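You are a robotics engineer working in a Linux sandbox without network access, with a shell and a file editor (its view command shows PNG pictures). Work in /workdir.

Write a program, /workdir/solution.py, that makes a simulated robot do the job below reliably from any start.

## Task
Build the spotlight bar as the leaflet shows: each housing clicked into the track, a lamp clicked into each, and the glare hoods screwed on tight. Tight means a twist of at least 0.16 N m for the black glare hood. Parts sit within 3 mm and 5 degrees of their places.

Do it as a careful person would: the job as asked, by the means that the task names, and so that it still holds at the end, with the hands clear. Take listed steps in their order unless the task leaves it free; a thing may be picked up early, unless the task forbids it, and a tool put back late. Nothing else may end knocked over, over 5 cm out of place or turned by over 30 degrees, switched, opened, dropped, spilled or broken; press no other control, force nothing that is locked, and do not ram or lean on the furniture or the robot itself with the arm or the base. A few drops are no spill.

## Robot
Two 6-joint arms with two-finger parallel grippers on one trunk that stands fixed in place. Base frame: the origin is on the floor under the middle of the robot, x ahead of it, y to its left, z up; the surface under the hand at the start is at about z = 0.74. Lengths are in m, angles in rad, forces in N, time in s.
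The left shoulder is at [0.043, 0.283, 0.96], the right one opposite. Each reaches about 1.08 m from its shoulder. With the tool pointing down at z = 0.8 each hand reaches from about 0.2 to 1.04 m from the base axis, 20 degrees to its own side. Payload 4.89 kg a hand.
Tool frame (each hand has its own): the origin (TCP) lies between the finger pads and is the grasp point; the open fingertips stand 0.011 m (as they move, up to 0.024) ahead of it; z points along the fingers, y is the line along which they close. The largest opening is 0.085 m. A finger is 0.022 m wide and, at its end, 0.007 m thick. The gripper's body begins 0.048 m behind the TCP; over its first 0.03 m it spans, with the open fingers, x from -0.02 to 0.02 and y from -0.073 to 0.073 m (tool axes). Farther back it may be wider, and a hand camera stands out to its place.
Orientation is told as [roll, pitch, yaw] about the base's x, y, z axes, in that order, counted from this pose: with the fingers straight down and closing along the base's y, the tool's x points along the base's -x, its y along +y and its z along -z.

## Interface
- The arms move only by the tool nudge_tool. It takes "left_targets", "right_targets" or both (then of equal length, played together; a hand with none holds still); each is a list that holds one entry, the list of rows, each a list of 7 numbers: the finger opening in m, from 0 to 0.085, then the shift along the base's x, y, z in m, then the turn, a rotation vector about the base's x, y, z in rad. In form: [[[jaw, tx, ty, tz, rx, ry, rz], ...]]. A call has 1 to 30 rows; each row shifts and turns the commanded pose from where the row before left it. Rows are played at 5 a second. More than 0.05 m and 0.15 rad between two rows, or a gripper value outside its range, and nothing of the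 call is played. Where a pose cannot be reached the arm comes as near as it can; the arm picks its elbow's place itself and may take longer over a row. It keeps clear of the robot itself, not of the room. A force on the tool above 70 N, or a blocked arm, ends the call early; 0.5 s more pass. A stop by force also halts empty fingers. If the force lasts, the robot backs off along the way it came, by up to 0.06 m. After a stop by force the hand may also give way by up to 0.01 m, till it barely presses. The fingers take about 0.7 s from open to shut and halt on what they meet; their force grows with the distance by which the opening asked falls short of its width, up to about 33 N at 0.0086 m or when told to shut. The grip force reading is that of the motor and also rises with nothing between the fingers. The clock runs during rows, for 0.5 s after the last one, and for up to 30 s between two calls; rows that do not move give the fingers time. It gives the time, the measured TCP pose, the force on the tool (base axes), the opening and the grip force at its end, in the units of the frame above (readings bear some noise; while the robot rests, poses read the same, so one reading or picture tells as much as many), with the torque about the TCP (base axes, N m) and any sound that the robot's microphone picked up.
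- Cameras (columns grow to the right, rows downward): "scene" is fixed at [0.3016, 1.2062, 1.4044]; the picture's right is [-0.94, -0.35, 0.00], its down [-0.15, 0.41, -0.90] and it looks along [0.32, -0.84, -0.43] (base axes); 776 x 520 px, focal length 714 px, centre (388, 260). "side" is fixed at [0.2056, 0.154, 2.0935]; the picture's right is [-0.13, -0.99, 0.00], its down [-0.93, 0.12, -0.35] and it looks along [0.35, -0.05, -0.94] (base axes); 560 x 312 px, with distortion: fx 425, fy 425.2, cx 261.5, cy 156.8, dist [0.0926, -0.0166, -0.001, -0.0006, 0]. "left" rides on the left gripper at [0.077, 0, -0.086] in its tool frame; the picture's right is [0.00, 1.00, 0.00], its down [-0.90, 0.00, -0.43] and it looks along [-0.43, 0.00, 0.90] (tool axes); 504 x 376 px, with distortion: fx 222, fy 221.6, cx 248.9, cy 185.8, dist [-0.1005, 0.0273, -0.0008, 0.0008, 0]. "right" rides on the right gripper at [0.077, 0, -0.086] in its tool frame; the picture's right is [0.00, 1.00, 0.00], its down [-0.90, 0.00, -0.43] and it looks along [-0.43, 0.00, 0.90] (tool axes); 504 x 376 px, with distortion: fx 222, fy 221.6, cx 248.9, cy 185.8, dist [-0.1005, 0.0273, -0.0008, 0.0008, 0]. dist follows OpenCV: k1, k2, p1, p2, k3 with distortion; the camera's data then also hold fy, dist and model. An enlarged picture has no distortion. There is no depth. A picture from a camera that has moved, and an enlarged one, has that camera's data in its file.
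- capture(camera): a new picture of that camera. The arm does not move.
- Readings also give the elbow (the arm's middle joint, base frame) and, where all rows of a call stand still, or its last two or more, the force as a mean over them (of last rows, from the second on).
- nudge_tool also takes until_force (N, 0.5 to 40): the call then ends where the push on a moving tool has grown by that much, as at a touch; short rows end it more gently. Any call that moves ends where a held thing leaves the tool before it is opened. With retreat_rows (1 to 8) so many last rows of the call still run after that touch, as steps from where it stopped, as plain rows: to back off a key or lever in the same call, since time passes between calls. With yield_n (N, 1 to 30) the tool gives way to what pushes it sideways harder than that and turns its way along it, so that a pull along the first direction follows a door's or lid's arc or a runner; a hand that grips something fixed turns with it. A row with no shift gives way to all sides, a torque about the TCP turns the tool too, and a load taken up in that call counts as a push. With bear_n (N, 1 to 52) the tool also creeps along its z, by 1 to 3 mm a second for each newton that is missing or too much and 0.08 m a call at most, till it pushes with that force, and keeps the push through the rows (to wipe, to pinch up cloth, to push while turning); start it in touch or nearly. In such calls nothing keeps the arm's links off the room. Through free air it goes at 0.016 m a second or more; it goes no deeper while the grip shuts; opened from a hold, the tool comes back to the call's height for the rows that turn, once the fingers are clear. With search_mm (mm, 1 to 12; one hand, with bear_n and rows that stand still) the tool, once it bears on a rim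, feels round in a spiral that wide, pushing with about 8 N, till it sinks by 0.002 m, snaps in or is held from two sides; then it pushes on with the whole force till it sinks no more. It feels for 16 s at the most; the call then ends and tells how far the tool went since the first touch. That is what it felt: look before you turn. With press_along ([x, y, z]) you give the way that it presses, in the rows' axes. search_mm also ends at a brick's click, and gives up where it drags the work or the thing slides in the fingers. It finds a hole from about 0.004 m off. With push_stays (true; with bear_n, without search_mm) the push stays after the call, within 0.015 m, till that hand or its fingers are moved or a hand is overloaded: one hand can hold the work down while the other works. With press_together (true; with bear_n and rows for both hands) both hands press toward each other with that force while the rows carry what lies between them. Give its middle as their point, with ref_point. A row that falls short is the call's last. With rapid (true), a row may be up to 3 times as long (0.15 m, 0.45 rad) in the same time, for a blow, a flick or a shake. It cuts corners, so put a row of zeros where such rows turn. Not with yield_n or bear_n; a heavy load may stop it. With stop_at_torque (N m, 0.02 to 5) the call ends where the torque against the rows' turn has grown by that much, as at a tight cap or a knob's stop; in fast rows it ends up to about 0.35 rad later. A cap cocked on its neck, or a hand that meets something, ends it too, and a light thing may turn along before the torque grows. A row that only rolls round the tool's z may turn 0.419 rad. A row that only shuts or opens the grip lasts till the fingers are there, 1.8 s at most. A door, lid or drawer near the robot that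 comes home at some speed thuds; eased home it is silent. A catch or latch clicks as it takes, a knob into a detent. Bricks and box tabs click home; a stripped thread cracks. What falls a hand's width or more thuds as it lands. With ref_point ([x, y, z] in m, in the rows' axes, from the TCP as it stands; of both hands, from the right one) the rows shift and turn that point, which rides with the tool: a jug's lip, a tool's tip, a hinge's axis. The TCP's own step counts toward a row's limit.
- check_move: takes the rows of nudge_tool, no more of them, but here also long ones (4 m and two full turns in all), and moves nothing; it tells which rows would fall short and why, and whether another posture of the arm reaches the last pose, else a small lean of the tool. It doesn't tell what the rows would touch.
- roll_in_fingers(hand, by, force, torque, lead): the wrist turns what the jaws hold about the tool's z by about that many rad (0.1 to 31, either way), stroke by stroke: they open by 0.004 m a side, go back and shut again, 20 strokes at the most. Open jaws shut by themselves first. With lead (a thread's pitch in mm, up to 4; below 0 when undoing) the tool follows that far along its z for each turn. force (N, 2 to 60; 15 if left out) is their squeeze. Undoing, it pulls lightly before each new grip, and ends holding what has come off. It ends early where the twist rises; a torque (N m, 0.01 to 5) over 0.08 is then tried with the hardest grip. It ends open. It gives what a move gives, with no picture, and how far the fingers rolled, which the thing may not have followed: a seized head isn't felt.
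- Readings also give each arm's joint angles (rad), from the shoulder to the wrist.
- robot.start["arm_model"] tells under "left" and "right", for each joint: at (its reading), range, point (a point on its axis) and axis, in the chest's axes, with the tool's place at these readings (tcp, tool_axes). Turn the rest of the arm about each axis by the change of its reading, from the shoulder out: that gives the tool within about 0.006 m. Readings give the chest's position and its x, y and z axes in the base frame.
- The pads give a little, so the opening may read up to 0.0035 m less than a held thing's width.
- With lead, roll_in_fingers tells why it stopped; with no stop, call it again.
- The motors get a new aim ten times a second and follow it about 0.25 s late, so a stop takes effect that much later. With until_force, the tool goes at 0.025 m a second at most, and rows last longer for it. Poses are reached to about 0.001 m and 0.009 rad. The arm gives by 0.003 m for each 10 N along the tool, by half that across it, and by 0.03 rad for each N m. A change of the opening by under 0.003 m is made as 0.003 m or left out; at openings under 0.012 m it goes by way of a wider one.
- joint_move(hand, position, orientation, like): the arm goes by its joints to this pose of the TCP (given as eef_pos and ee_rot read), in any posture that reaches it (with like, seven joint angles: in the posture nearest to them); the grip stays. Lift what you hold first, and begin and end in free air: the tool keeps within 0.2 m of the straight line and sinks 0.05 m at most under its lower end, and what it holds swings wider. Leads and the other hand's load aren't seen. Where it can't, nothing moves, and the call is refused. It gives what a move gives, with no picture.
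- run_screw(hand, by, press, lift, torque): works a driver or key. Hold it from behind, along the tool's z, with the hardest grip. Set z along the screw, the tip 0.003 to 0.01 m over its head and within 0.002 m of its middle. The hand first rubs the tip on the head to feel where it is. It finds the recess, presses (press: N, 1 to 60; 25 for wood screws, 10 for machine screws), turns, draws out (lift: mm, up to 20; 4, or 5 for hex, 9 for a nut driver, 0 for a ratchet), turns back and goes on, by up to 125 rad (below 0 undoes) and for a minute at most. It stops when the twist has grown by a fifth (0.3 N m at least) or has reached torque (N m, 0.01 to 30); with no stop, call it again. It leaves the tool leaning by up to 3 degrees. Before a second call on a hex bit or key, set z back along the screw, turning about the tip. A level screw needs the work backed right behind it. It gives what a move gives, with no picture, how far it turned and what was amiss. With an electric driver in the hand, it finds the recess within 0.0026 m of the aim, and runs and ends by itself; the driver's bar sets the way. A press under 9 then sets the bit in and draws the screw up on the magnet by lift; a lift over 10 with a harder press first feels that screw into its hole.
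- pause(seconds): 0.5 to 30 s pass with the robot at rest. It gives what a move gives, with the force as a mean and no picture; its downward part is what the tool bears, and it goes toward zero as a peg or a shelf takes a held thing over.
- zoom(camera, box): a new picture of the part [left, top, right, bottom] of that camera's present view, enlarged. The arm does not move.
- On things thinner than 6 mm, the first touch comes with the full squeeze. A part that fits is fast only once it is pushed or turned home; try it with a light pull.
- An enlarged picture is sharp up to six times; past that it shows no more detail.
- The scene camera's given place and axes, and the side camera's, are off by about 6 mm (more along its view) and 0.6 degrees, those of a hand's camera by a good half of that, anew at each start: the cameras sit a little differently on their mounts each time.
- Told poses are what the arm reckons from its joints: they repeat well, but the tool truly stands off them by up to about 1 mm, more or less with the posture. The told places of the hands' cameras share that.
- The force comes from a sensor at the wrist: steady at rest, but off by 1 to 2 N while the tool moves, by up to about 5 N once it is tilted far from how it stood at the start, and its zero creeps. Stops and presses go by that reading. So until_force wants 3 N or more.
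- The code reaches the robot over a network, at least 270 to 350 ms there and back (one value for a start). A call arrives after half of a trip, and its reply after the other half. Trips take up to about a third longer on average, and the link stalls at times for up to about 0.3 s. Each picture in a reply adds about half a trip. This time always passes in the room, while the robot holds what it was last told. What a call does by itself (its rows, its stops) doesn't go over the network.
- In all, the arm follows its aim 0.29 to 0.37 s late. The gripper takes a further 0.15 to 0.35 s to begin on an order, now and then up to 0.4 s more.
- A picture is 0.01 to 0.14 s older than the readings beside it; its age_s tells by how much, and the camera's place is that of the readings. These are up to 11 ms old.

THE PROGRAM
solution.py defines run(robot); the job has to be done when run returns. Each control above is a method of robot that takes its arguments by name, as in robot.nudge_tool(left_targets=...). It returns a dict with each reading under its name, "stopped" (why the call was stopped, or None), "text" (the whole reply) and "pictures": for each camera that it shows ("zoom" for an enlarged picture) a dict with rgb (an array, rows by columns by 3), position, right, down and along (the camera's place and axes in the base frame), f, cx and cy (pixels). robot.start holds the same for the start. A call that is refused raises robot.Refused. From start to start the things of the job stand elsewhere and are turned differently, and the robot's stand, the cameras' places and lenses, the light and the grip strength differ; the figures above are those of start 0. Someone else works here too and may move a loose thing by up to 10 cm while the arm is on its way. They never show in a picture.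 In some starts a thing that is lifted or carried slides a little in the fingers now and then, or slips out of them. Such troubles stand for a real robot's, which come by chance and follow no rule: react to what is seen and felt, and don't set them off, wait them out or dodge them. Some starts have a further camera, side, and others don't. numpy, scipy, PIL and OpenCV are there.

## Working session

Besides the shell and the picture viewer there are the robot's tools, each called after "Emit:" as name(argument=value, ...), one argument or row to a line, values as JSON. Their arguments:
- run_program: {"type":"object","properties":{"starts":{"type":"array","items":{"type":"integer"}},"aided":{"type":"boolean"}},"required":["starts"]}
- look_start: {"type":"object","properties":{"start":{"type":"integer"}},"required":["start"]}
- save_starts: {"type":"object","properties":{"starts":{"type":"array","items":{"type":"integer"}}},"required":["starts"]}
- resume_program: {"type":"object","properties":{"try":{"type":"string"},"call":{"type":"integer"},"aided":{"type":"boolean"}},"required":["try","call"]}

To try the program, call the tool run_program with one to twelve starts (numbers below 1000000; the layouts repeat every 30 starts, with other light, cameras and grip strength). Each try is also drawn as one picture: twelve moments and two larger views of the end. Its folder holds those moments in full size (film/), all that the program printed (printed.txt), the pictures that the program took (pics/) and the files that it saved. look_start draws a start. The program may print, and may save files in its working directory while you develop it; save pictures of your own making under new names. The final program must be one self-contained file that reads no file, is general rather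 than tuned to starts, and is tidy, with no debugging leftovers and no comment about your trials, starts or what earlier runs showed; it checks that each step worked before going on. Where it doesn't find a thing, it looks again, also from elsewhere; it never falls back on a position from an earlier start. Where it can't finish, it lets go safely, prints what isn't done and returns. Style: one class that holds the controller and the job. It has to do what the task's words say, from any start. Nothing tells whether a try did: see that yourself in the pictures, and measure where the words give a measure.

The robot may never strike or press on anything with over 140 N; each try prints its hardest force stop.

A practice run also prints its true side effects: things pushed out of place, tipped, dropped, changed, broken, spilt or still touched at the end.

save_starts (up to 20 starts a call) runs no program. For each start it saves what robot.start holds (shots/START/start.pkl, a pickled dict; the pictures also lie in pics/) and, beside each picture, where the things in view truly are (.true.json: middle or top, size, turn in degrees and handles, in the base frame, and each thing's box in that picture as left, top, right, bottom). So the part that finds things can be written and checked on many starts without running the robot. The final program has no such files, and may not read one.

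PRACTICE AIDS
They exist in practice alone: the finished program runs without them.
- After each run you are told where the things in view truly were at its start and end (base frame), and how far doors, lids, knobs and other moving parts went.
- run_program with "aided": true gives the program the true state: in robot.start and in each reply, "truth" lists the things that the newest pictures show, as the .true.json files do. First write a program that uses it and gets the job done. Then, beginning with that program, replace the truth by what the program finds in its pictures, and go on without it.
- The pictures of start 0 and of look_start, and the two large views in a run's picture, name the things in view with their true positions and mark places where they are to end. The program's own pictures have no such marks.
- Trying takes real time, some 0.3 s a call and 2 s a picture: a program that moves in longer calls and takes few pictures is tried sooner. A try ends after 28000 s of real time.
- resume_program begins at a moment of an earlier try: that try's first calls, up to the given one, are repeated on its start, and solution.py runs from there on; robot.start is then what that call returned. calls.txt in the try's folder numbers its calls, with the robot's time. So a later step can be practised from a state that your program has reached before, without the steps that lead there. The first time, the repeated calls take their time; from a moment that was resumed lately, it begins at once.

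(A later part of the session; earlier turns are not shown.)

```bash
cd /workdir && cat src/a_head.py src/b_parts.py
```

```text
"""Builds the spotlight bar: three housings into the track, a lamp into each, three hoods on top."""
import contextlib
import functools
import itertools
from types import SimpleNamespace

import cv2
import numpy as np
from scipy import ndimage, optimize
from scipy.spatial.transform import Rotation

MM = 0.001
HANDS = ("left", "right")
X, Y, Z = np.eye(3)
DOWN = np.diag([-1.0, 1.0, -1.0])


def unit(v):
    v = np.asarray(v, float)
    return v / np.maximum(np.linalg.norm(v, axis=-1, keepdims=True), 1e-12)


def turn(vector):
    return cv2.Rodrigues(np.array(vector, float))[0]


def turn_vector(rotation):
    return Rotation.from_matrix(rotation).as_rotvec()


def frame(place=(0, 0, 0), rotation=np.eye(3)):
    pose = np.eye(4)
    pose[:3, :3], pose[:3, 3] = rotation, place
    return pose


def inverse(pose):
    return frame(-pose[:3, :3].T @ pose[:3, 3], pose[:3, :3].T)


def carry(pose, points):
    return np.asarray(points) @ pose[:3, :3].T + pose[:3, 3]


def shifted(pose, by):
    return frame(pose[:3, 3] + by, pose[:3, :3])


def straightened(pose):
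    """The pose without the rounding errors that its axes have gathered."""
    return frame(pose[:3, 3], Rotation.from_matrix(pose[:3, :3]).as_matrix())


def spun(pose, angle):
    return pose @ frame(rotation=turn(Z * angle))


def angle_between(a, b):
    return np.arccos(np.clip((np.sum(a[:3, :3] * b[:3, :3]) - 1) / 2, -1, 1))


def wrap(angle):
    return (angle + np.pi) % (2 * np.pi) - np.pi


def to_box(points, low, high):
    """Signed distance from points to a box whose corners are given in mm."""
    low, high = np.multiply(low, MM), np.multiply(high, MM)
    q = np.abs(points - (low + high) / 2) - (high - low) / 2
    return np.linalg.norm(np.maximum(q, 0), axis=-1) + np.minimum(q.max(-1), 0)


def to_drum(points, radius, low, high):
    """Signed distance from points to a cylinder round z whose measures are given in mm."""
    out = np.hypot(points[..., 0], points[..., 1]) - radius * MM
    up = np.abs(points[..., 2] - (low + high) / 2 * MM) - (high - low) / 2 * MM
    return np.hypot(np.maximum(out, 0), np.maximum(up, 0)) + np.minimum(np.maximum(out, up), 0)


# An edge sample is a row of: point, tangent, the normals of its two faces, rounding radius, how
# it shows, tone (+1 where the part is the brighter side, -1 the darker, 0 either) and colour.
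OUTLINE, FACE, BARREL = range(3)
RED, GREEN, BLUE = range(3)


def edge_rows(points, tangents, first, second, radius, *traits):
    count = len(points)
    columns = [np.broadcast_to(v, (count, 3)) for v in (points * MM, tangents, first, second)]
    return np.hstack(columns + [np.tile([radius * MM, *traits], (count, 1))])


def straight_edge(a, b, count, first, second, *traits, radius=0.0):
    a, b = np.array(a, float), np.array(b, float)
    points = a + np.outer((np.arange(count) + 1.0) / (count + 1), b - a)
    return edge_rows(points, unit(b - a), first, second, radius, *traits)


def round_edge(radius, z, count, first, second, *traits, middle=(0, 0)):
    """A circle round z; the normals of its faces are given as (outward, upward)."""
    angle = np.arange(count) * 2 * np.pi / count
    out = np.outer(np.cos(angle), X) + np.outer(np.sin(angle), Y)
    normals = [unit(out * n[0] + Z * n[1]) for n in (first, second)]
    return edge_rows(out * radius + [*middle, z], np.cross(Z, out), *normals, 0.0, *traits)


def barrel_edges(radius, low, high, count, *traits):
    return [straight_edge((0, 0, low), (0, 0, high), count, side * X, X, BARREL, *traits, radius=radius)
            for side in (-1, 1)]


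def flat_edges(middle, half, counts, *traits):
    """The border of a level rectangle."""
    edges = []
    for (out, along, count), side in itertools.product(((Y, X, counts[0]), (X, Y, counts[1])), (-1, 1)):
        centre = middle + side * out * [*half, 0]
        reach = along * [*half, 0]
        edges.append(straight_edge(centre - reach, centre + reach, count, Z, side * out, FACE, *traits))
    return edges


def box_edges(middle, half, counts, rounding, *traits):
    edges, half = [], np.array(half, float)
    for i, s, t in itertools.product(range(3), (-1, 1), (-1, 1)):
        along, first, second = np.roll(np.eye(3), -i, axis=0) * [[1], [s], [t]]
        centre = middle + (first + second) * (half - rounding)
        edges.append(straight_edge(centre - along * half, centre + along * half, counts[i], first, second,
                                   OUTLINE, *traits, radius=rounding))
    return edges


# The parts, in mm. Each has its origin in the middle of its underside and its z upward as built.
SEAT_PITCH = 125
HOLE_PITCH = 68
SLOT_FLOOR = 8
RAIL_TOP = 26


def track_edges():
    edges = box_edges(np.array([0, 0, 2.0]), (200, 40, 2), (50, 10, 0), 0.3, 1, BLUE)
    for x in (-SEAT_PITCH, 0, SEAT_PITCH):
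        edges += flat_edges(np.array([x, 0, RAIL_TOP]), (35.5, 10.35), (16, 6), -1, GREEN)
        for y in (-5.5, 5.5):
            edges += flat_edges(np.array([x, y, SLOT_FLOOR + 0.2]), (35.5, 1.65), (8, 0), 1, RED)
    for middle in itertools.product((-186, 186), (-28, 28)):
        edges.append(round_edge(2.2, 4, 8, (0, 1), (1, 0), FACE, -1, GREEN, middle=middle))
    return edges


def track_distance(points):
    pitch = SEAT_PITCH * MM
    in_seat = points - X * pitch * np.clip(np.round(points[..., :1] / pitch), -1, 1)
    rail = np.maximum(to_box(points, (-190, -14.5, 0), (190, 14.5, RAIL_TOP)),
                      -to_box(in_seat, (-35.5, -10.4, SLOT_FLOOR), (35.5, 10.4, 99)))
    return np.minimum(rail, to_box(points, (-200, -40, 0), (200, 40, 4)))


def foot_edges():
    return box_edges(np.array([0, 0, 15.0]), (34.95, 10, 15), (20, 8, 10), 1.3, -1, GREEN)


def housing_edges():
    return (foot_edges() + barrel_edges(22.55, 48, 90, 16, 1, BLUE)
            + [round_edge(22.55, 47.5, 40, (1, 0), (1, -1), OUTLINE, 1, BLUE),
               round_edge(18.7, 43.9, 40, (1, -1), (0, -1), OUTLINE, 1, BLUE),
               round_edge(18.55, 104, 40, (1, 1), (0, 1), OUTLINE, 1, BLUE),
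               round_edge(16.25, 104, 48, (0, 1), (1, 0), FACE, -1, GREEN)])


def housing_distance(points):
    return np.minimum.reduce([to_box(points, (-35, -10, 0), (35, 10, 30)), to_drum(points, 6, 30, 44),
                              to_drum(points, 22.5, 47.5, 92), to_drum(points, 19, 44, 103.5)])


def lamp_edges():
    return [round_edge(17.45, 45.5, 48, (0, 1), (1, 0), FACE, 1, BLUE),
            round_edge(14.4, 46.5, 16, (0, 1), (1, 0), FACE, -1, BLUE),
            round_edge(4.85, 36, 16, (0, 1), (1, 0), FACE, -1, BLUE)]


def held_lamp_edges():
    return [round_edge(17.45, 45.5, 48, (0, 1), (1, 0), FACE, 0, BLUE),
            round_edge(14.4, 46.5, 32, (0, 1), (1, 0), FACE, 0, BLUE),
            round_edge(4.85, 36, 24, (0, 1), (1, 0), FACE, 0, RED),
            round_edge(17.45, 32, 48, (1, 0), (0, -1), OUTLINE, 0, BLUE),
            round_edge(8, 1, 48, (1, 0), (0, -1), OUTLINE, 1, BLUE)]


def lamp_distance(points):
    body = np.minimum.reduce([to_drum(points, 17.3, 32, 46), to_drum(points, 12, 20, 32), to_drum(points, 8, 0, 20)])
    return np.maximum(body, -to_drum(points, 14.4, 35, 60))


def hood_edges():
    return (barrel_edges(24, 26, 44, 8, -1, GREEN) + barrel_edges(24.5, 6, 20, 6, -1, GREEN)
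            + [round_edge(24, 44, 56, (1, 0), (0, 1), OUTLINE, -1, GREEN),
               round_edge(24, 0, 56, (1, 0), (0, -1), OUTLINE, -1, GREEN)])


def held_hood_edges():
    return barrel_edges(24.5, 3, 16, 6, -1, GREEN) + hood_edges()[-2:] + [
        round_edge(20.9, 45, 56, (0, 1), (-1, 0), OUTLINE, 0, GREEN)]


def hood_distance(points):
    return to_drum(points, 24, 0, 44.5)


LEAN = frame((0, 0, 5 * MM), turn(Y * np.pi / 6))


def leaflet_edges():
    foot, top = carry(LEAN, [(0, 0, 0), (0, 0, 0.3)]) / MM
    face, _, up = LEAN[:3, :3].T * [[-1], [1], [1]]
    half = 210 * Y
    return ([straight_edge(foot - half, foot + half, 30, face, -up, FACE, 1, BLUE),
             straight_edge(top - half, top + half, 30, face, up, FACE, 1, GREEN)]
            + [straight_edge(foot + s * half, top + s * half, 30, face, s * Y, FACE, 1, BLUE) for s in (-1, 1)])


def leaflet_distance(points):
    return to_box(carry(inverse(LEAN), points), (0, -210, 0), (130, 210, 300))


def block_distance(points):
    return to_box(points, (-100, -30, 0), (100, 30, 34))


def block_edges():
    return flat_edges(np.array([0, 0, 34.0]), (100, 30), (30, 10), -1, RED)


def track_tone(points):
    return np.select([points[..., 2] > 0.02, np.abs(points[..., 1]) < 0.011], [1, -1], 0.3)


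def housing_tone(points):
    in_mouth = (points[..., 2] > 0.1) & (np.hypot(points[..., 0], points[..., 1]) < 0.016)
    return np.select([in_mouth, points[..., 2] < 0.032, points[..., 2] < 0.044], [-1, -1, 0], 1)


def lamp_tone(points):
    return np.where((points[..., 2] > 0.03) & (np.hypot(points[..., 0], points[..., 1]) < 0.014), 0.4, 1)


def leaflet_tone(points):
    return np.where(points[..., 0] < 0.025, 1, np.nan)


def part(edges, distance, tone, middle, span, rests, **measures):
    """A ball of radius `span` round `middle` holds the part. Each of its `rests` is a way to stand or lie:
    its tilt in degrees, the height of its middle and the height at which its outline shows."""
    poses = [frame(Z * height * MM, turn(X * np.radians(tilt))) @ frame(-np.multiply(middle, MM))
             for tilt, height, _ in rests]
    return SimpleNamespace(edges=np.vstack(edges), distance=distance, middle=np.multiply(middle, MM), span=span * MM,
                           tone=tone if callable(tone) else lambda points: tone,
                           rests=[(pose, rest[2] * MM) for pose, rest in zip(poses, rests)],
                           **{name: value * MM for name, value in measures.items()})


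# The fingers take a part by its `radius`, `bite` behind their tips at the height `grip` and keep above `floor`.
# `home` is its height over the table once it is built in. It meets its seat `entry` above that and slides in
# freely as far as `catch` above it.
PARTS = {
    "track": part(track_edges(), track_distance, track_tone, (0, 0, 13), 206, [(0, 13, 22)]),
    "leaflet": part(leaflet_edges(), leaflet_distance, leaflet_tone, (90, 0, 130), 300, [(0, 130, 22)]),
    "housing": part(housing_edges(), housing_distance, housing_tone, (0, 0, 52), 64,
                    [(90, 22.5, 22), (0, 52, 104), (180, 52, 104)],
                    length=104, radius=22.5, grip=66, bite=14.5, floor=0, home=SLOT_FLOOR, entry=18, catch=1.3),
    "lamp": part(lamp_edges(), lamp_distance, lamp_tone, (0, 0, 23), 30,
                 [(0, 42, 65), (74, 14, 22), (180, 23.5, 22), (0, 23, 46)],
                 length=46.5, radius=17.4, grip=42.5, bite=8, floor=34.5, home=81, entry=31, catch=1.3),
    "hood": part(hood_edges(), hood_distance, -1.0, (0, 0, 22.5), 34, [(0, 22.5, 22), (90, 24.5, 22)],
                 length=45, radius=24.4, grip=30, bite=13, floor=12, home=100.5, entry=27, catch=4.4),
    "block": part(block_edges(), block_distance, -1.0, (0, 0, 17), 106, [(0, 17, 22)]),
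}
STEPS = ("housing", "lamp", "hood")

# The parts with the edges that show clearly between the fingers.
HELD_SHAPES = {kind: SimpleNamespace(**{**vars(PARTS[kind]), "edges": np.vstack(edges)})
               for kind, edges in zip(STEPS, (foot_edges(), held_lamp_edges(), held_hood_edges()))}

# The hood's thread: its length as an angle, its lead per rad, and the twist (N m) to which it is tightened.
THREAD = 18.5
LEAD = 1.5 * MM / (2 * np.pi)
TIGHT = 0.235


class Thing:
    """A thing on the table or in a hand."""

    def __init__(self, kind, pose):
        self.kind, self.shape, self.pose, self.in_hand = kind, PARTS[kind], pose, None
        self.troubles = 0


def centre(thing):
    return carry(thing.pose, thing.shape.middle)


def distance(thing, points):
    return thing.shape.distance(carry(inverse(thing.pose), points))


# The map of the table on which things are sought.
CELL = 0.003
FOUND = 0.7
SURVEY = (((0.5, 0.4), (0.5, 0.13), (0.78, 0.13), (0.78, 0.4)),
          ((0.42, 0.5), (0.42, 0.25), (0.5, 0.0), (0.66, 0.05), (0.66, 0.27), (0.8, 0.27), (0.66, 0.52)))
MAP = np.stack(np.meshgrid(np.arange(0.27, 1.14, CELL), np.arange(-0.63, 0.69, CELL), indexing="ij"), -1)

# The gripper, in the tool's frame.
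WIDE = 0.085
CAMERA_PLACE = np.array([0.077, 0.0, -0.086])
CAMERA_AXIS = unit([-0.43, 0.0, 0.903])


def fingertip(opening):
    """How far the fingertips stand ahead of the TCP at this opening."""
    return np.sqrt(0.057 ** 2 - (opening / 2 - 0.006) ** 2) - 0.0327


def gripper_distance(points, opening):
    points = np.stack([points[..., 0], np.abs(points[..., 1]), points[..., 2]], -1)
    half, tip = opening / 2 / MM, fingertip(opening) / MM
    return np.minimum.reduce([to_box(points, (-12, half - 1, tip - 42), (12, half + 15, tip + 1)),
                              to_box(points, (-21, half - 4, tip - 56), (21, half + 35, tip - 35)),
                              to_box(points, (-22, half - 18, -100), (22, 80, tip - 50)),
                              to_box(points, (-24, -45, -200), (24, 45, -45))])


def gripper_balls(opening):
    """Balls (x, y, z, radius) that cover the gripper and its camera."""
    half, tip = opening / 2 / MM, fingertip(opening) / MM
    finger = [(x, half + y, tip + z, r) for x in (-1, 0, 1) for x, y, z, r in (
        (7.5 * x, 3.5, -3.5, 3.5), (5 * x, 7, -11, 6.5), (5 * x, 7, -20, 6.5), (5 * x, 7, -30, 6.5),
        (11 * x, 7, -46, 10), (8 * x, 23, -47, 10))]
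    finger += [(0, (half + 80) / 2, tip - 68, 15), (0, 58, -86, 15), (0, 22, -68, 24)]
    body = [(0, 0, -70, 24), (0, 0, -115, 41), (-42, 0, -100, 24), (55, 0, -115, 12), (84, 0, -98, 22)]
    return np.array(finger + [(x, -y, z, r) for x, y, z, r in finger] + body) * MM
```

```bash
cd /workdir && cat src/c_motion.py src/d_vision.py
```

```text
TABLE = 0.74
PARKED = {"left": frame((0.40, 0.56, 1.08), DOWN), "right": frame((0.40, -0.56, 1.08), DOWN)}
TURNING = [0, 1, 3, 4, 5, 6]
HOVER = 0.07
HOOD_OPEN = 0.068
PATIENCE = 12

# Costs and leans of the tool against a part's axis: for a part that stands, for one that is to be turned
# upright, and for one that is only to be set down elsewhere.
LEANS = ([(0, 0.0), (2, 0.35), (4, 0.6)], [(0, 0.785), (1, 0.62), (2, 0.95)])
RELAY_LEANS = [(0, np.pi / 2), (0.5, -np.pi / 2), (0.5, 1.15), (1, -2.0), (1, 0.785), (1, -2.36), (1.5, 2.36), (0, 0.0)]


class Trouble(Exception):
    """A step didn't go as planned."""


class SpotlightBar:
    """The controller and the job."""

    def __init__(self, robot):
        self.robot = robot
        self.now = dict(robot.start)
        self.arms = {hand: self.read_arm(robot.start["arm_model"][hand]) for hand in HANDS}
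        self.held = dict.fromkeys(HANDS)
        self.jaw = dict.fromkeys(HANDS, WIDE)
        self.lenses = {hand: self.view(hand, robot.start["pictures"][hand]) for hand in HANDS}
        self.mount = {hand: self.read_mount(hand) for hand in HANDS}
        self.table = TABLE
        self.track = Thing("track", frame())
        self.bar_known = False
        self.things = [self.track]
        self.seats = [[], [], []]
        self.fast = set()
        self.calibrated = set()
        self.attempt, self.failed = None, []
        self.sounds = ""

    # ------------------------------------------------------------------ the things

    def known(self, kind):
        return [thing for thing in self.things if thing.kind == kind]

    def built(self):
        """The track and what is built into it."""
        return [self.track, *itertools.chain(*self.seats)]

    def loose(self, kind):
        return [thing for thing in self.known(kind) if thing not in self.built()]

    def missing(self, kind):
        in_hands = [load for load in self.held.values() if load and load.kind == kind]
        return (3 if kind in STEPS else 1) - len(self.known(kind) + in_hands)

    def group(self, thing):
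        """What moves along with a thing."""
        return self.built() if thing is self.track else [thing]

    def put(self, thing, pose):
        """Notes a thing's new pose."""
        change = pose @ inverse(thing.pose)
        for member in self.group(thing):
            member.pose = straightened(change @ member.pose)

    def home(self, kind, seat):
        """The pose that a part is to have in a seat."""
        return self.track.pose @ frame(((seat - 1) * SEAT_PITCH * MM, 0, PARTS[kind].home))

    # ------------------------------------------------------------------ the arms

    def read_arm(self, model):
        chest = frame(self.now["chest position"], np.transpose(self.now["chest axes"]))
        at, limits, points, axes = (np.array(model[key])[TURNING] for key in ("at", "range", "point", "axis"))
        tool = frame(model["tcp"], Rotation.from_matrix(np.transpose(model["tool_axes"])).as_matrix())
        return SimpleNamespace(at=at, limits=limits, points=carry(chest, points),
                               axes=unit(axes) @ chest[:3, :3].T, tool=chest @ tool)

    def read_mount(self, hand):
        """The camera's pose in the tool's frame, as told."""
        picture = self.now["pictures"][hand]
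        axes = Rotation.from_matrix(np.transpose([picture["right"], picture["down"], picture["along"]]))
        return inverse(self.tool(hand)) @ frame(picture["position"], axes.as_matrix())

    def tool(self, hand):
        rotation = Rotation.from_euler("xyz", self.now[hand + "_ee_rot"]).as_matrix() @ DOWN
        return frame(self.now[hand + "_eef_pos"], rotation)

    def joints(self, hand):
        return np.array(self.now[hand + "_joint angles"])[TURNING]

    def force(self, hand):
        return np.array(self.now[hand + "_contact_force"])

    def width(self, hand):
        return self.now[hand + "_width"]

    def is_holding(self, hand, thing):
        return abs(self.width(hand) - 2 * thing.shape.radius + 0.001) < 0.003

    def chain(self, hand, joints):
        """The joints' places and axes and the tool's pose at these angles."""
        arm, rotation, shift = self.arms[hand], np.eye(3), np.zeros(3)
        points, axes = np.empty((6, 3)), np.empty((6, 3))
        for i, angle in enumerate(joints - arm.at):
            points[i], axes[i] = rotation @ arm.points[i] + shift, rotation @ arm.axes[i]
            rotation = rotation @ turn(arm.axes[i] * angle)
            shift = points[i] - rotation @ arm.points[i]
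        return points, axes, frame(shift, rotation) @ arm.tool

    def solve(self, hand, goal, near=None, spare=0.1):
        """Joint angles for a pose of the tool (going on from `near`), or None if it is out of reach."""
        arm = self.arms[hand]
        joints = np.array(arm.at if near is None else near)
        for _ in range(30):
            points, axes, tool = self.chain(hand, joints)
            lean = np.cross(tool[:3, 2], goal[:3, 2])
            across = turn(lean) @ tool[:3, 0]
            roll = np.arctan2(np.cross(across, goal[:3, 0]) @ goal[:3, 2], across @ goal[:3, 0])
            error = np.concatenate([goal[:3, 3] - tool[:3, 3], 0.3 * lean])
            if np.abs(error).max() < 3e-4 and abs(roll) < 3e-3:
                break
            jacobian = np.hstack([np.cross(axes, tool[:3, 3] - points), 0.3 * axes]).T
            step = np.linalg.solve(jacobian.T @ jacobian + 2e-4 * np.eye(6), jacobian.T @ error)
            joints += step * min(1, 0.5 / max(np.abs(step).max(), 1e-9))
            joints[5] += roll * np.sign(axes[5] @ tool[:3, 2])
            if joints[2] < 0.05:
                return None
        else:
            return None
        if near is None:
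            joints[5] = wrap(joints[5])
        inside = (joints > arm.limits[:, 0] + spare).all() and (joints < arm.limits[:, 1] - spare).all()
        return joints if inside and joints[2] > 3.5 * spare and abs(np.cos(joints[4])) < 0.93 else None

    def arm_balls(self, hand, joints):
        points, axes, tool = self.chain(hand, joints)
        place, ahead = tool[:3, 3], tool[:3, 2]
        wrist = place - 0.242 * ahead
        links = ((points[2], points[3], 6, 0.05), (points[3], points[4], 3, 0.055),
                 (points[4] + 0.2 * (points[4] - wrist), wrist, 3, 0.055),
                 (wrist - 0.02 * ahead, place - 0.15 * ahead, 4, 0.047))
        return np.vstack([np.c_[np.linspace(a, b, count), np.full(count, radius)] for a, b, count, radius in links])

    def balls(self, hand, pose, joints, opening):
        gripper = gripper_balls(opening)
        return np.vstack([np.c_[carry(pose, gripper[:, :3]), gripper[:, 3]], self.arm_balls(hand, joints)])

    def gap(self, balls, ignore=()):
        """The least distance from these balls to the things on the table."""
        least = 0.1
        for thing in self.things:
            near = balls[np.linalg.norm(balls[:, :3] - centre(thing), axis=1) < balls[:, 3] + thing.shape.span + least]
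            if len(near) and thing not in ignore:
                least = min(least, (distance(thing, near[:, :3]) - near[:, 3]).min())
        return least

    def clearance(self, hand, pose, joints, opening, ignore=()):
        """How far the arm keeps from the things; the fingers alone may come close to the table."""
        balls = self.balls(hand, pose, joints, opening)
        above = balls[:, 2] - balls[:, 3] - self.table
        return min(self.gap(balls, ignore), (above + np.where(balls[:, 3] < 0.008, 0.02, -0.005)).min())

    def gap_between_arms(self, hand, pose, joints):
        other = self.other(hand)
        mine = self.balls(hand, pose, joints, WIDE)
        its = self.balls(other, self.tool(other), self.joints(other), WIDE)
        return (np.linalg.norm(mine[:, None, :3] - its[:, :3], axis=2) - mine[:, 3:] - its[:, 3]).min()

    @staticmethod
    def other(hand):
        return HANDS[1 - HANDS.index(hand)]

    # ------------------------------------------------------------------ moving

    def note(self, reply):
        self.now.update({key: value for key, value in reply.items() if key != "pictures"})
        self.sounds += "".join(line for line in reply["text"].splitlines() if line.startswith("heard"))
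        return reply

    def play(self, hand, steps, **options):
        """Plays steps (shift and turn vector) in one call; tells whether it ran without a stop."""
        rows = [[float(self.jaw[hand]), *map(float, step)] for step in steps]
        reply = self.note(self.robot.nudge_tool(**{hand + "_targets": [rows]}, **options))
        if (load := self.held[hand]) and not self.is_holding(hand, load):
            self.held[hand] = None
            raise Trouble(f"the {load.kind} has slipped out of the fingers")
        return not reply["stopped"]

    def rest(self, hand, rows=3, **options):
        return self.play(hand, np.zeros((rows, 6)), **options)

    def set_jaw(self, hand, opening):
        self.jaw[hand] = opening
        self.rest(hand, 1)

    def is_at(self, hand, goal, within=0.005):
        off = inverse(goal) @ self.tool(hand)
        return np.linalg.norm(off[:3, 3]) < within and np.linalg.norm(turn_vector(off[:3, :3])) < 8 * within

    @staticmethod
    def steps(poses):
        return [[*(b[:3, 3] - a[:3, 3]), *turn_vector(b[:3, :3] @ a[:3, :3].T)] for a, b in zip(poses, poses[1:])]

    def follow(self, hand, poses, **options):
        """Moves the tool through poses a row apart; tells whether it got to the last one."""
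        poses = list(poses) + [poses[-1]] * 2
        for first in range(0, len(poses), 30):
            stretch = [self.tool(hand)] + poses[first:first + 30]
            if not self.play(hand, self.steps(stretch), **options) or not self.is_at(hand, stretch[-1], 0.008):
                return False
        return True

    @staticmethod
    def line(start, goal, stride=0.035, roll=0.0):
        """Poses from start to goal; the roll about the tool's z is the one nearest to `roll`."""
        lean = np.cross(start[:3, 2], goal[:3, 2])
        lean = unit(lean) * np.arctan2(np.linalg.norm(lean), start[:3, 2] @ goal[:3, 2])
        rest = (turn(lean) @ start[:3, :3]).T @ goal[:3, :3]
        roll += wrap(np.arctan2(rest[1, 0], rest[0, 0]) - roll)
        way = goal[:3, 3] - start[:3, 3]
        count = int(max(np.linalg.norm(way) / stride, np.hypot(np.linalg.norm(lean), roll) / 0.125)) + 1
        return [frame(start[:3, 3] + way * t, turn(lean * t) @ start[:3, :3] @ turn(Z * roll * t))
                for t in np.arange(1, count + 1) / count]

    def slide(self, hand, goal, stride=0.02, **options):
        return self.follow(hand, self.line(self.tool(hand), goal, stride), **options)

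    def rise(self, hand, by, stride=0.02):
        return self.slide(hand, shifted(self.tool(hand), Z * by), stride)

    def load_balls(self, hand, pose):
        """Balls that cover what the hand holds."""
        load = self.held[hand]
        shape = load.shape
        radius = 0.038 if load.kind == "housing" else shape.radius + 0.004
        places = carry(pose @ load.in_hand, np.outer([0.2, 0.5, 0.8], Z * shape.length))
        return np.c_[places, np.full(3, radius)]

    def room(self, hand, pose, joints):
        """How much room the arm and its load have at a pose on their way."""
        room = min(self.clearance(hand, pose, joints, self.width(hand)), self.gap_between_arms(hand, pose, joints) - 0.03)
        return min(room, self.gap(self.load_balls(hand, pose))) if self.held[hand] else room

    def route(self, hand, stops):
        """The poses of a way through these stops if it is clear and within reach, else None."""
        pose, joints, poses = self.tool(hand), self.joints(hand), []
        ends = [self.solve(hand, stop, spare=0.04) for stop in stops]
        if any(end is None for end in ends):
            return None
        needed = min(0.025, self.room(hand, pose, joints), self.room(hand, stops[-1], ends[-1])) - 0.002
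        for stop, end in zip(stops, ends):
            points, axes, tool = self.chain(hand, joints)
            roll = (end[5] - joints[5]) * axes[5] @ tool[:3, 2] - (end[0] - joints[0]) * axes[0, 2]
            for pose in self.line(pose, stop, roll=roll):
                joints = self.solve(hand, pose, joints, spare=0.02)
                if joints is None or self.room(hand, pose, joints) < needed:
                    return None
                poses.append(pose)
        return poses

    def lifted(self, hand, pose, height):
        """A pose at this height over the given one, drawn in as far as the arm's reach asks; or None."""
        inward = unit((self.arms[hand].points[0] - pose[:3, 3]) * [1, 1, 0])
        poses = (shifted(pose, Z * (height - pose[2, 3]) + inward * back) for back in (0, 0.03, 0.06, 0.1, 0.15))
        if pose[2, 3] < height - 0.01:
            return next((pose for pose in poses if self.solve(hand, pose, spare=0.09) is not None), None)
        return None

    def travel(self, hand, goal):
        """Goes to a pose by a way that keeps clear of everything known; tells whether it got there."""
        if self.is_at(hand, goal, 0.002):
            return True
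        start = self.tool(hand)
        ways = [[]] if np.linalg.norm(goal[:3, 3] - start[:3, 3]) < 0.05 else []
        for height in self.table + np.array([0.22, 0.16, 0.3]):
            up = [self.lifted(hand, pose, height) for pose in (start, goal)]
            inward = [frame((0.55, 0.7 * pose[1, 3] + 0.3 * PARKED[hand][1, 3], height + 0.03), pose[:3, :3])
                      for pose in (start, goal)]
            upright = frame(inward[0][:3, 3], DOWN)
            for between in ([], inward[:1], inward[1:], inward, [upright]):
                ways.append([stop for stop in (up[0], *between, up[1]) if stop is not None])
        for way in ways:
            poses = self.route(hand, way + [goal])
            if poses:
                return self.follow(hand, poses)
        return False

    def make_way(self, hand):
        """Takes the other hand out of this one's way."""
        other = self.other(hand)
        return self.travel(other, PARKED[other])

    # ------------------------------------------------------------------ pictures

    def view(self, hand, picture):
        return SimpleNamespace(
            hand=hand, image=picture["rgb"], focal=np.array([picture["f"], picture.get("fy", picture["f"])]),
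            centre=np.array([picture["cx"], picture["cy"]]) - 0.5, lens=picture.get("dist"),
            tool=self.tool(hand), opening=self.width(hand),
            load=[Thing(load.kind, self.tool(hand) @ load.in_hand) for load in [self.held[hand]] if load])

    def camera(self, view):
        return view.tool @ self.mount[view.hand]

    @staticmethod
    def pixels(view, points):
        """Where points given in the camera's frame show in its picture."""
        flat = points[..., :2] / np.maximum(points[..., 2:], 1e-3)
        if view.lens is not None:
            k1, k2, p1, p2, k3 = view.lens
            x, y = np.moveaxis(np.clip(flat, -3, 3), -1, 0)
            r = x * x + y * y
            gain = 1 + r * (k1 + r * (k2 + r * k3))
            flat = np.stack([x * gain + 2 * p1 * x * y + p2 * (r + 2 * x * x),
                             y * gain + p1 * (r + 2 * y * y) + 2 * p2 * x * y], -1)
        return flat * view.focal + view.centre

    def in_picture(self, view, points, border=4):
        shown = self.pixels(view, points)
        inside = (shown > border).all(-1) & (shown < np.array(view.image.shape[1::-1]) - 1 - border).all(-1)
        return inside & (np.linalg.norm(points[..., :2], axis=-1) < 1.7 * points[..., 2])

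    def look(self, hand, places=None, margin=0.03):
        """A picture from the hand's camera: the whole view, or the part round these places enlarged."""
        if places is None:
            return self.view(hand, self.note(self.robot.capture(camera=hand))["pictures"][hand])
        whole = self.lenses[hand]
        size = np.array(whole.image.shape[1::-1], float)
        seen = carry(inverse(self.tool(hand) @ self.mount[hand]), np.reshape(places, (-1, 3)))
        shown, spare = self.pixels(whole, seen), margin * whole.focal / np.maximum(seen[:, 2:], 0.05)
        low, high = (shown - spare).min(0), (shown + spare).max(0)
        half = size / 2 * np.clip(((high - low) / size).max(), 1 / 6, 0.85)
        middle = np.clip((low + high) / 2, half, size - half)
        box = [int(round(v)) for v in (*(middle - half), *(middle + half))]
        return self.view(hand, self.note(self.robot.zoom(camera=hand, box=box))["pictures"]["zoom"])

    # ------------------------------------------------------------------ fitting a part's edges to pictures

    @staticmethod
    def outline(edges, eye):
        """Where a part's edges lie as seen from `eye`, the way out across them, and which of them show."""
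        points, tangents, first, second = (edges[:, i:i + 3] for i in (0, 3, 6, 9))
        radius, mode = edges[:, 12:13], edges[:, 13]
        sight = eye - points
        facing = [(normal * unit(sight)).sum(1) for normal in (first, second)]
        sight = sight - tangents * (sight * tangents).sum(1, keepdims=True)
        out = np.cross(tangents, unit(sight))
        modes = [mode == OUTLINE, mode == FACE]
        out *= np.sign(np.select(modes, [(out * (first + second)).sum(1), (out * second).sum(1)], first[:, 0]))[:, None]
        shows = np.select(modes, [facing[0] * facing[1] < 0, facing[0] > 0.15], True)
        near = np.minimum(radius / np.maximum(np.linalg.norm(sight, axis=1, keepdims=True), 1e-6), 1)
        return points + radius * (out * np.sqrt(1 - near ** 2) + unit(sight) * near), out, shows

    def unhidden(self, view, points, things, own=None):
        """Which of these points, lying on the thing `own`, neither the gripper nor the things hide."""
        eye = self.camera(view)[:3, 3]
        sight, depths = unit(eye - points), np.arange(0.05, 0.15, 0.004)
        in_gripper = gripper_distance(carry(inverse(view.tool), eye - sight[:, None] * depths[:, None]), view.opening)
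        free = ~((in_gripper < 0) & (depths < np.linalg.norm(eye - points, axis=1, keepdims=True))).any(1)
        steps = np.concatenate([np.geomspace(0.002, 0.02, 9), np.arange(0.026, 0.22, 0.007)])
        for thing in set(things):
            near = free & (np.linalg.norm(np.cross(centre(thing) - points, sight), axis=1) < thing.shape.span)
            ray = points[near, None] + sight[near, None] * steps[:, None]
            free[near] = distance(thing, ray).min(1, initial=1) > (-0.0005 if thing is own else 0.001)
        return free

    @staticmethod
    def find_edges(view, places, normals, tones, colours, reach):
        """The offsets along the normals to the likeliest edges of the right tone, and their steepness."""
        offsets = np.arange(-np.ceil(reach) - 2, np.ceil(reach) + 2.1, 0.5)
        rows, image, profile = np.arange(len(places)), view.image.astype(np.float32), 0
        for along in (-1.2, 0, 1.2):
            start = places + along * normals[:, ::-1] * [1, -1]
            grid = (start[:, None] + offsets[:, None] * normals[:, None]).astype(np.float32)
            strip = cv2.remap(image, grid[..., 0], grid[..., 1], cv2.INTER_CUBIC, borderMode=cv2.BORDER_REPLICATE)
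            profile = profile + strip[rows, :, colours.astype(int)] / 3
        slope = 2 * ndimage.gaussian_filter1d(profile, 1.6, order=1, axis=1)
        slope = np.where(tones[:, None] == 0, np.abs(slope), -tones[:, None] * slope)
        inner = slope[:, 1:-1]
        peaks = np.where((inner >= slope[:, :-2]) & (inner > slope[:, 2:]), np.maximum(inner, 0), 0)
        best = (np.sqrt(peaks) * np.exp(-0.85 * (offsets[1:-1] / reach) ** 2)).argmax(1)
        a, b, c = (slope[rows, best + k] for k in range(3))
        return offsets[best + 1] + np.clip(0.25 * (a - c) / np.minimum(a - 2 * b + c, -1e-6), -0.5, 0.5), peaks[rows, best]

    def match(self, thing, view, reach, hiding):
        """Measures, for each edge sample that shows, how far the picture's edge lies from the model's."""
        edges, camera = thing.shape.edges, self.camera(view)
        points, out, shows = self.outline(edges, carry(inverse(thing.pose), camera[:3, 3]))
        points, to_camera = carry(thing.pose, points), inverse(camera)
        shows &= self.in_picture(view, carry(to_camera, points))
        shows[shows] = self.unhidden(view, points[shows], [*hiding, *view.load * (thing.in_hand is None)], thing)
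        if shows.sum() < 6:
            return None
        points, edges, out = points[shows], edges[shows], out[shows]
        places = self.pixels(view, carry(to_camera, points))
        flow = np.stack([self.pixels(view, carry(to_camera, points + 1e-5 * axis)) - places for axis in np.eye(3)], 2) / 1e-5
        tangents, outward = (np.einsum("nij,nj->ni", flow, v @ thing.pose[:3, :3].T) for v in (edges[:, 3:6], out))
        normals = unit(tangents[:, ::-1] * [1, -1])
        normals *= np.sign((normals * outward).sum(1, keepdims=True))
        gradient = np.einsum("ni,nij->nj", normals, flow)
        scale = np.median(np.linalg.norm(gradient, axis=1))
        reach = max(2.0, reach * scale)
        offsets, steepness = self.find_edges(view, places, normals, edges[:, 14], edges[:, 15], reach)
        return SimpleNamespace(points=points, places=places, gradient=gradient, offsets=offsets,
                               steepness=steepness, noise=max(np.hypot(0.3, 0.00012 * scale), reach / 6),
                               good=(steepness > 2.5) & (np.abs(offsets) < np.hypot(0.8, 0.0004 * scale)))

    def fit(self, group, views, slack, reaches=(6, 4, 2.5, 1.5, 1, 0.7), hiding=(), calibrate=False):
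        """Moves things as one so that their edges meet those in the views; returns the share that do.

        `slack` is how far they may be off sideways and in height (m), in tilt and in yaw (rad), or else a
        6 x 6 matrix whose columns are their likely shifts and turns. `reaches` (mm) are the distances over
        which edges are sought, round by round. With `calibrate` the camera's mount is fitted too."""
        if np.ndim(slack) == 1:
            slack = np.diag(np.array(slack)[[0, 0, 1, 2, 2, 3]])
        hand, starts = views[0].hand, [thing.pose for thing in group]
        mount, middle = self.mount[hand], centre(group[0])
        mount_slack = np.repeat([0.003, 0.005], 3) * calibrate
        view_slack = np.repeat([0.0003, 0.001], 3) * (len(views) > 1)
        total = np.zeros(12 + 6 * len(views))
        for reach in (*reaches, None):
            seen = [(i, match) for i, view in enumerate(views) for thing in group
                    if (match := self.match(thing, view, (reach or reaches[-1]) * MM, [*group, *hiding]))]
            if not seen:
                return 0.0
            if reach is None:
                good = np.concatenate([match.good for _, match in seen])
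                return good.sum() / max(len(good), 30)
            blocks = []
            for i, match in seen:
                camera = self.camera(views[i])
                gradient, local = match.gradient @ camera[:3, :3], carry(inverse(camera), match.points)
                by_camera = -np.hstack([gradient, np.cross(local, gradient)])
                block = np.zeros((len(local), len(total)))
                block[:, :6] = np.hstack([match.gradient, np.cross(match.points - middle, match.gradient)]) @ slack
                block[:, 6:12], block[:, 12 + 6 * i:18 + 6 * i] = by_camera * mount_slack, by_camera * view_slack
                blocks.append(np.c_[block / match.noise, match.offsets / match.noise,
                                    np.clip((match.steepness - 1.5) / 6, 0, 1)])
            table = np.vstack(blocks)
            jacobian, offsets, trust = table[:, :-2], table[:, -2], table[:, -1]
            total[12:] = 0
            step = np.zeros_like(total)
            for bound in (4, 3, 2, 1.5, 1.5, 1.5):
                weighted = jacobian.T * (0.3 * trust / (1 + ((offsets - jacobian @ step) / bound) ** 2))
                step = np.linalg.solve(weighted @ jacobian + np.eye(len(total)), weighted @ offsets - total)
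            total += step
            shift, spin = np.split(slack @ total[:6], 2)
            for thing, start in zip(group, starts):
                thing.pose = frame(middle + shift - turn(spin) @ middle, turn(spin)) @ start
            if calibrate:
                shift, spin = np.split(mount_slack * total[6:12], 2)
                self.mount[hand] = mount @ frame(shift, turn(spin))
```

```bash
cd /workdir && cat src/e_find.py src/f_plan.py
```

```text
    # ------------------------------------------------------------------ finding things on the table

    def tone_map(self, views, height):
        """The table seen from above at this height: +1 where it is white, -1 where it is black."""
        points = np.dstack([MAP, np.full(MAP.shape[:2], self.table + height)])
        total, weights = 0.0, 1e-6
        for view in views:
            camera = self.camera(view)
            seen = carry(inverse(camera), points)
            grid = self.pixels(view, seen).astype(np.float32)
            colour = cv2.remap(view.image.astype(np.float32), grid[..., 0], grid[..., 1], cv2.INTER_LINEAR)
            free = np.zeros(points[::3, ::3].shape[:2], np.float32)
            inside = self.in_picture(view, seen)
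            free[inside[::3, ::3]] = self.unhidden(view, points[::3, ::3][inside[::3, ::3]], view.load)
            free = inside & (cv2.resize(cv2.erode(free, np.ones((3, 3))), inside.shape[::-1]) > 0.99)
            steep = free * unit(camera[:3, 3] - points)[..., 2] ** 6
            warmth = colour[..., RED] / (colour[..., BLUE] + 1)
            wood = np.median(colour[(steep > 0.3) & (warmth >= np.median(warmth[steep > 0.3]))], axis=0)
            red, _, blue = np.moveaxis(colour / wood, -1, 0)
            total = total + steep * (np.clip((blue - 1.15) / 0.4, 0, 1) - np.clip((0.9 - red) / 0.55, 0, 1))
            weights = weights + steep
        return (total / weights).astype(np.float32)

    @staticmethod
    def footprint(shape, rest):
        """The tones of a thing that rests so, seen from above, and the cells that it and a margin cover."""
        span = np.arange(-(count := shape.span // CELL + 4), count + 1) * CELL
        x, y, z = np.meshgrid(span, span, np.arange(0.109, 0, -0.003), indexing="ij")
        points = carry(inverse(rest), np.stack([x, y, z], -1))
        inside = shape.distance(points) < 0.0008
        top = np.take_along_axis(points, inside.argmax(2)[..., None, None], 2)[:, :, 0]
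        solid = ndimage.binary_fill_holes(inside.any(2))
        tone = shape.tone(top) * solid
        return np.nan_to_num(tone), ndimage.binary_dilation(solid, iterations=4) & np.isfinite(tone)

    def proposals(self, tones, kind, rest):
        """The poses at which a thing that rests so matches the map, the best first."""
        shape = PARTS[kind]
        pattern, cover = (a.astype(np.float32) for a in self.footprint(shape, rest))
        middle = ((len(pattern) - 1) / 2,) * 2
        yaws = np.arange(-np.pi, np.pi, 0.012 / shape.span)
        if kind in ("lamp", "hood") and abs(rest[2, 2]) > 0.99:
            yaws = yaws[:1]
        elif rest[2, 2] > 0.99:
            yaws = yaws[np.abs(yaws) < (0.6 if kind == "leaflet" else 1.6)]
        scores = []
        for yaw in yaws:
            spin = cv2.getRotationMatrix2D(middle, np.degrees(yaw), 1)
            turned, covered = (cv2.warpAffine(a, spin, a.shape) for a in (pattern, cover))
            turned -= covered * turned.sum() / covered.sum()
            spread = cv2.filter2D(tones ** 2, -1, covered) - cv2.filter2D(tones, -1, covered) ** 2 / covered.sum()
            scores.append(cv2.filter2D(tones, -1, turned) / np.sqrt((turned ** 2).sum() * (spread + 0.02 * covered.sum())))
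        best, which = np.max(scores, 0), np.argmax(scores, 0)
        cells = map(tuple, np.argwhere((best == ndimage.maximum_filter(best, 11)) & (best > 0.3)))
        return [frame((*MAP[cell], self.table), turn(Z * yaws[which[cell]])) @ rest
                for cell in sorted(cells, key=lambda cell: -best[cell])]

    def best_views(self, thing, views):
        """The views that show a thing from nearest by, with nothing in the way."""
        middle, top = centre(thing), centre(thing)[None] + Z * 0.06
        others = [other for other in self.things if other not in self.group(thing)]
        showing = [view for view in views if self.in_picture(view, carry(inverse(self.camera(view)), middle), 25)
                   and self.unhidden(view, top, others)[0]]
        return sorted(showing, key=lambda view: np.linalg.norm(self.camera(view)[:3, 3] - middle))[:3]

    @staticmethod
    def resting_slack(thing, sideways):
        """The likely shifts and turns of a thing that rests on the table."""
        axis = thing.pose[:3, 2]
        slack = np.diag([sideways, sideways, 0.0005, 0.002, 0.002, min(sideways / thing.shape.span, 0.15)])
        if abs(axis[2]) < 0.9:
            slack[3:, 3:5] = np.transpose([0.12 * axis, 0.02 * np.cross(axis, Z)])
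        return slack

    def confirm(self, thing, views):
        """Fits a thing that is roughly known to the views that show it best; returns the share of its edges found."""
        shares, poses, start = [], [], thing.pose
        reaches = (30, 20, 12, 8, 5, 3, 2) if thing.kind == "leaflet" else (12, 8, 5, 3, 2, 1)
        for view in self.best_views(thing, views):
            self.put(thing, start)
            shares.append(self.fit(self.group(thing), [view], self.resting_slack(thing, 0.01), reaches, self.things))
            poses.append(thing.pose)
        if not shares:
            return 0.0
        share = np.mean(sorted(shares)[-2:])
        self.put(thing, poses[np.argmax(shares - 0.1 * np.arange(len(shares)))] if share > FOUND else start)
        return share

    def sits(self, thing, views):
        """Tells whether a part is to be seen on its seat, at home or a little above."""
        probe = Thing(thing.kind, thing.pose)
        hiding = [other for other in self.things if other is not thing]
        slack = (0.001, 0.003, 0.02, 0.001)
        return self.fit([probe], self.best_views(thing, views) or views, slack, (4, 2.5, 1.5, 1), hiding) > 0.5

    def is_taken(self, thing):
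        """Tells whether a thing would be where another one is known to be."""
        middle = centre(thing)[None]
        return any(distance(other, middle)[0] < 0.008 or np.linalg.norm(centre(other) - middle) < 0.028
                   for other in self.things if other.kind != "block")

    def seek(self, views, maps, kind, count):
        """Adds up to `count` things of a kind to the known ones, trying each way in which they can rest."""
        for rest, height in PARTS[kind].rests:
            if count > 0:
                found = (Thing(kind, pose) for pose in self.proposals(maps(height), kind, rest))
                found = itertools.islice((thing for thing in found if not self.is_taken(thing)), count + 7)
                shares = {thing: self.confirm(thing, views) for thing in found}
                for thing in sorted(shares, key=shares.get, reverse=True):
                    if count > 0 and shares[thing] > FOUND and not self.is_taken(thing):
                        self.things.append(thing)
                        count -= 1

    def seek_bar(self, views, maps):
        """Finds the track, with whatever is built into it; tells whether it did."""
        (rest, height), along, found = self.track.shape.rests[0], self.track.pose[:3, 0], [(0.0, self.track.pose)]
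        for pose in self.proposals(maps(height), "track", rest)[:5]:
            self.put(self.track, spun(pose, np.pi * (pose[:3, 0] @ along < 0)))
            found.append((self.confirm(self.track, views), self.track.pose))
        share, pose = max(found, key=lambda entry: entry[0])
        self.put(self.track, pose)
        return share > FOUND

    def seek_block(self, views):
        """Finds the lamps' block by the lamps that stand in it."""
        lamps = np.array([thing.pose[:3, 3] for thing in self.known("lamp")
                          if thing.pose[2, 2] > 0.9 and 0.012 < thing.pose[2, 3] - self.table < 0.03]).reshape(-1, 3)
        holes = np.outer([-1, 0, 1], X * HOLE_PITCH * MM)

        def holds_them(block):
            apart = carry(block.pose, holes)[:, None, :2] - lamps[:, :2]
            return (np.linalg.norm(apart, axis=2).min(0) < 0.012).all()

        if len(lamps) and not any(map(holds_them, self.known("block"))):
            blocks = [Thing("block", frame((*lamps[0, :2], self.table), turn(Z * yaw)) @ frame(hole))
                      for yaw in np.arange(0, np.pi, 0.1) for hole in holes]
            blocks = sorted(filter(holds_them, blocks), key=lambda block: self.confirm(block, views))
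            self.things = [thing for thing in self.things if thing.kind != "block"] + blocks[-1:]

    def survey(self, again=False):
        """Pictures of the whole table from above; when taken `again`, from other places."""
        views = []
        for hand, side in zip(HANDS, (1, -1)):
            self.make_way(hand)
            for x, y in SURVEY[again]:
                if self.travel(hand, frame((x, side * y, self.table + 0.34 - 0.04 * again), DOWN)):
                    views.append(self.look(hand))
        return views

    def take_stock(self, views):
        """Checks the known things in these views and seeks the others; tells whether all are known then."""
        maps = functools.cache(lambda height: self.tone_map(views, height))
        for thing in self.known("leaflet") + [thing for kind in STEPS for thing in self.loose(kind)]:
            if self.confirm(thing, views) < FOUND:
                self.things.remove(thing)
        self.bar_known = self.confirm(self.track, views) > 0.82 or self.seek_bar(views, maps)
        for parts in self.seats:
            if self.bar_known and parts and parts[-1] not in self.fast and not self.sits(parts[-1], views):
                self.things.remove(parts.pop())
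        for kind in ("leaflet", "housing", "hood", "lamp"):
            self.seek(views, maps, kind, self.missing(kind))
        self.seek_block(views)
        return self.bar_known and not any(self.missing(kind) for kind in ("leaflet", *STEPS))

    def look_round(self):
        views = self.survey()
        if not self.take_stock(views):
            views += self.survey(again=True)
            self.take_stock(views)
        return views

    def calibrate(self, hand):
        """Learns how the hand's camera sits on it, and the table's height, from views all round the track."""
        self.make_way(hand)
        middle, views = centre(self.track), []
        for yaw, tilts in ((0, (0.44, -0.2)), (1.5, (0.3, -0.2)), (-1.5, (-0.2, 0.3))):
            for tilt in tilts[:5 - len(views)]:
                rotation = turn(Z * yaw) @ turn(-Y * tilt) @ DOWN
                poses = (frame(middle - X * back - rotation @ carry(self.mount[hand], Z * 0.27), rotation)
                         for back in (0, 0.06, 0.12))
                if any(self.stance(hand, pose, WIDE, hover=0) is not None and self.travel(hand, pose) for pose in poses):
                    views.append(self.look(hand))
        mount, pose = self.mount[hand], self.track.pose
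        if len(views) > 2 and self.fit(self.built(), views, (0.01, 0.001, 0.002, 0.03), (10, 6, 4, 2.5, 1.5, 1, 0.7),
                                       self.things, calibrate=True) > FOUND:
            self.table = self.track.pose[2, 3]
            return True
        self.mount[hand] = mount
        self.put(self.track, pose)
        return False

    # ------------------------------------------------------------------ planning

    @staticmethod
    def grip(shape, lean):
        """The tool's pose on a part, in the part's frame, when it leans so far toward its camera's side."""
        rotation = turn(Y * lean) @ turn(Z * np.pi) @ DOWN
        height = max(shape.grip, shape.floor + (shape.bite * np.cos(lean) + 0.011 * abs(np.sin(lean))) * (abs(lean) < 1.2))
        return frame(Z * min(height, shape.length + 0.002) - rotation[:, 2] * (fingertip(2 * shape.radius) - shape.bite),
                     rotation)

    def grips(self, thing, lean):
        """The tool's poses that take a thing as it rests with that lean and with the fingers level."""
        up = thing.pose[2, :3]
        if abs(up[2]) > 0.95:
            spins = np.arange(12) * np.pi / 6
        else:
            spins = np.arctan2(up[1], up[0]) + np.array([0, np.pi])
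        poses = [spun(thing.pose, spin) @ self.grip(thing.shape, lean) for spin in spins]
        tips = [(x, 0, fingertip(2 * thing.shape.radius)) for x in (-0.011, 0.011)]
        return [shifted(pose, Z * max(0, self.table + 0.0035 - carry(pose, tips)[:, 2].min()))
                for pose in poses if pose[2, 2] < -0.55]

    def placings(self, thing, in_hand, seat):
        """The tool's poses that hold a part in a seat."""
        spins = (0, np.pi) if thing.kind == "housing" else np.arange(12) * np.pi / 6
        return [spun(self.home(thing.kind, seat), spin) @ inverse(in_hand) for spin in spins]

    def stance(self, hand, pose, opening, ignore=(), hover=HOVER):
        """What it costs to come straight down to a pose, or None if the arm can't or there is no room."""
        joints = self.solve(hand, pose)
        above = joints if joints is None else self.solve(hand, shifted(pose, Z * hover), joints)
        if above is None:
            return None
        room = min(self.clearance(hand, shifted(pose, Z * hover * share), joints + share * (above - joints), opening, ignore)
                   for share in (0, 0.15, 0.5, 1))
        if room < 0.002:
            return None
        failures = sum(hand == other and np.linalg.norm(pose[:3, 3] - tried[:3, 3]) < 0.015 and angle_between(pose, tried) < 0.1
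                       for other, tried in self.failed)
        return (2 * failures + max(0, 0.012 - room) * 300 + max(0, 0.7 - min(joints[2], above[2])) * 3
                + 0.1 * abs(joints[5]) + max(0, abs(joints[5]) - 2.6) * 3 + max(0, abs(np.cos(joints[4])) - 0.75) * 5)

    @staticmethod
    def cheapest(options):
        """The option (cost first) that costs least, or None."""
        return min((option for option in options if option[0] is not None), key=lambda option: option[0], default=None)

    def best_grip(self, hand, thing, poses):
        """The cost, the tool's pose and the opening of the best of these grips."""
        widths = 2 * thing.shape.radius + np.array([0.018, 0.009])
        return self.cheapest((cost + extra, pose, opening) for pose in poses for opening, extra in zip(widths, (0, 1))
                             if (cost := self.stance(hand, pose, opening, [thing])) is not None)

    def best_placing(self, hand, thing, in_hand, seats):
        """The cost, the tool's pose and the seat of the best way to build in a part that is held so."""
        opening = 2 * thing.shape.radius + 0.014
        return self.cheapest((self.stance(hand, pose, opening, [thing, *self.seats[seat]], thing.shape.entry + HOVER), pose, seat)
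                             for seat in seats for pose in self.placings(thing, in_hand, seat) if pose[2, 2] < -0.4)

    def direct(self, thing, seats):
        """The cost, hand, lean, tool's pose and opening of the best grip by which a part can be built in at once."""
        options = []
        for extra, lean in LEANS[bool(thing.kind == "housing" or thing.pose[2, 2] < 0.9)]:
            if options and self.cheapest(options)[0] < extra + 1:
                break
            for hand in HANDS:
                poses = self.grips(thing, lean)
                for poses in [[pose] for pose in poses] if thing.kind == "housing" else [poses]:
                    grip = self.best_grip(hand, thing, poses)
                    placing = grip and self.best_placing(hand, thing, inverse(grip[1]) @ thing.pose, seats)
                    if placing:
                        options.append((extra + grip[0] + placing[0], hand, lean, *grip[1:]))
        return self.cheapest(options)

    def free_spots(self, thing):
        """Places on the table with room round them, those near the thing and in easy reach first."""
        spots = MAP[40:190:14, 60:360:14].reshape(-1, 2)
        others = [other for other in self.things if other is not thing]
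        points = np.c_[spots, np.full(len(spots), self.table + 0.02)]
        room = np.min([distance(other, points) for other in others], 0)
        cost = (np.linalg.norm(spots - centre(thing)[:2], axis=1) + np.linalg.norm(spots - [0.58, 0], axis=1)
                + 10 * np.maximum(0, 0.11 - room))
        return [spots[i] for i in np.argsort(cost) if room[i] > thing.shape.span + 0.012][:12]

    def set_downs(self, hand, thing, in_hand, spot):
        """The costs and tool's poses of the ways to set a thing that is held so down at a spot."""
        options, shape = [], thing.shape
        for (rest, _), yaw in itertools.product(shape.rests[thing.kind == "lamp":][:1 + (thing.kind == "hood")],
                                                np.arange(8) * np.pi / 4):
            across = inverse(in_hand)[:3, 1]
            for flip in (0, np.pi)[:1 + (rest[2, 2] < 0.9)]:
                pose = spun(frame((*spot, self.table), turn(Z * yaw)) @ rest, flip - np.arctan2(across[1], across[0]))
                tool = pose @ inverse(in_hand)
                if tool[2, 2] < -0.55 and carry(pose, shape.edges[:, :3])[:, 2].min() > self.table - 0.0025:
                    options.append((self.stance(hand, tool, 2 * shape.radius + 0.014, [thing]), tool))
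        return sorted((option for option in options if option[0] is not None), key=lambda option: option[0])

    def best_set_down(self, hand, thing, in_hand, seats):
        """A pose of the tool that sets a part down so that it can be built in from there."""
        start, found = thing.pose, None
        for spot in self.free_spots(thing):
            options = []
            for cost, tool in self.set_downs(hand, thing, in_hand, spot):
                thing.pose = tool @ in_hand
                if onward := self.direct(thing, seats) if seats else (0,):
                    options.append((cost + onward[0], tool))
            thing.pose = start
            found = self.cheapest(options + [found] * bool(found))
            if found and found[0] < 3:
                break
        return found

    def relay(self, thing, seats):
        """The cost, hand, lean, tool's pose and opening of a grip by which a part can be set down better."""
        options = [(grip[0] + extra, hand, lean, *grip[1:]) for hand in HANDS for extra, lean in RELAY_LEANS
                   for pose in self.grips(thing, lean) if (grip := self.best_grip(hand, thing, [pose]))]
        return next((option for option in sorted(options, key=lambda option: option[0])[:6]
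                     if self.best_set_down(option[1], thing, inverse(option[3]) @ thing.pose, seats)), None)
```

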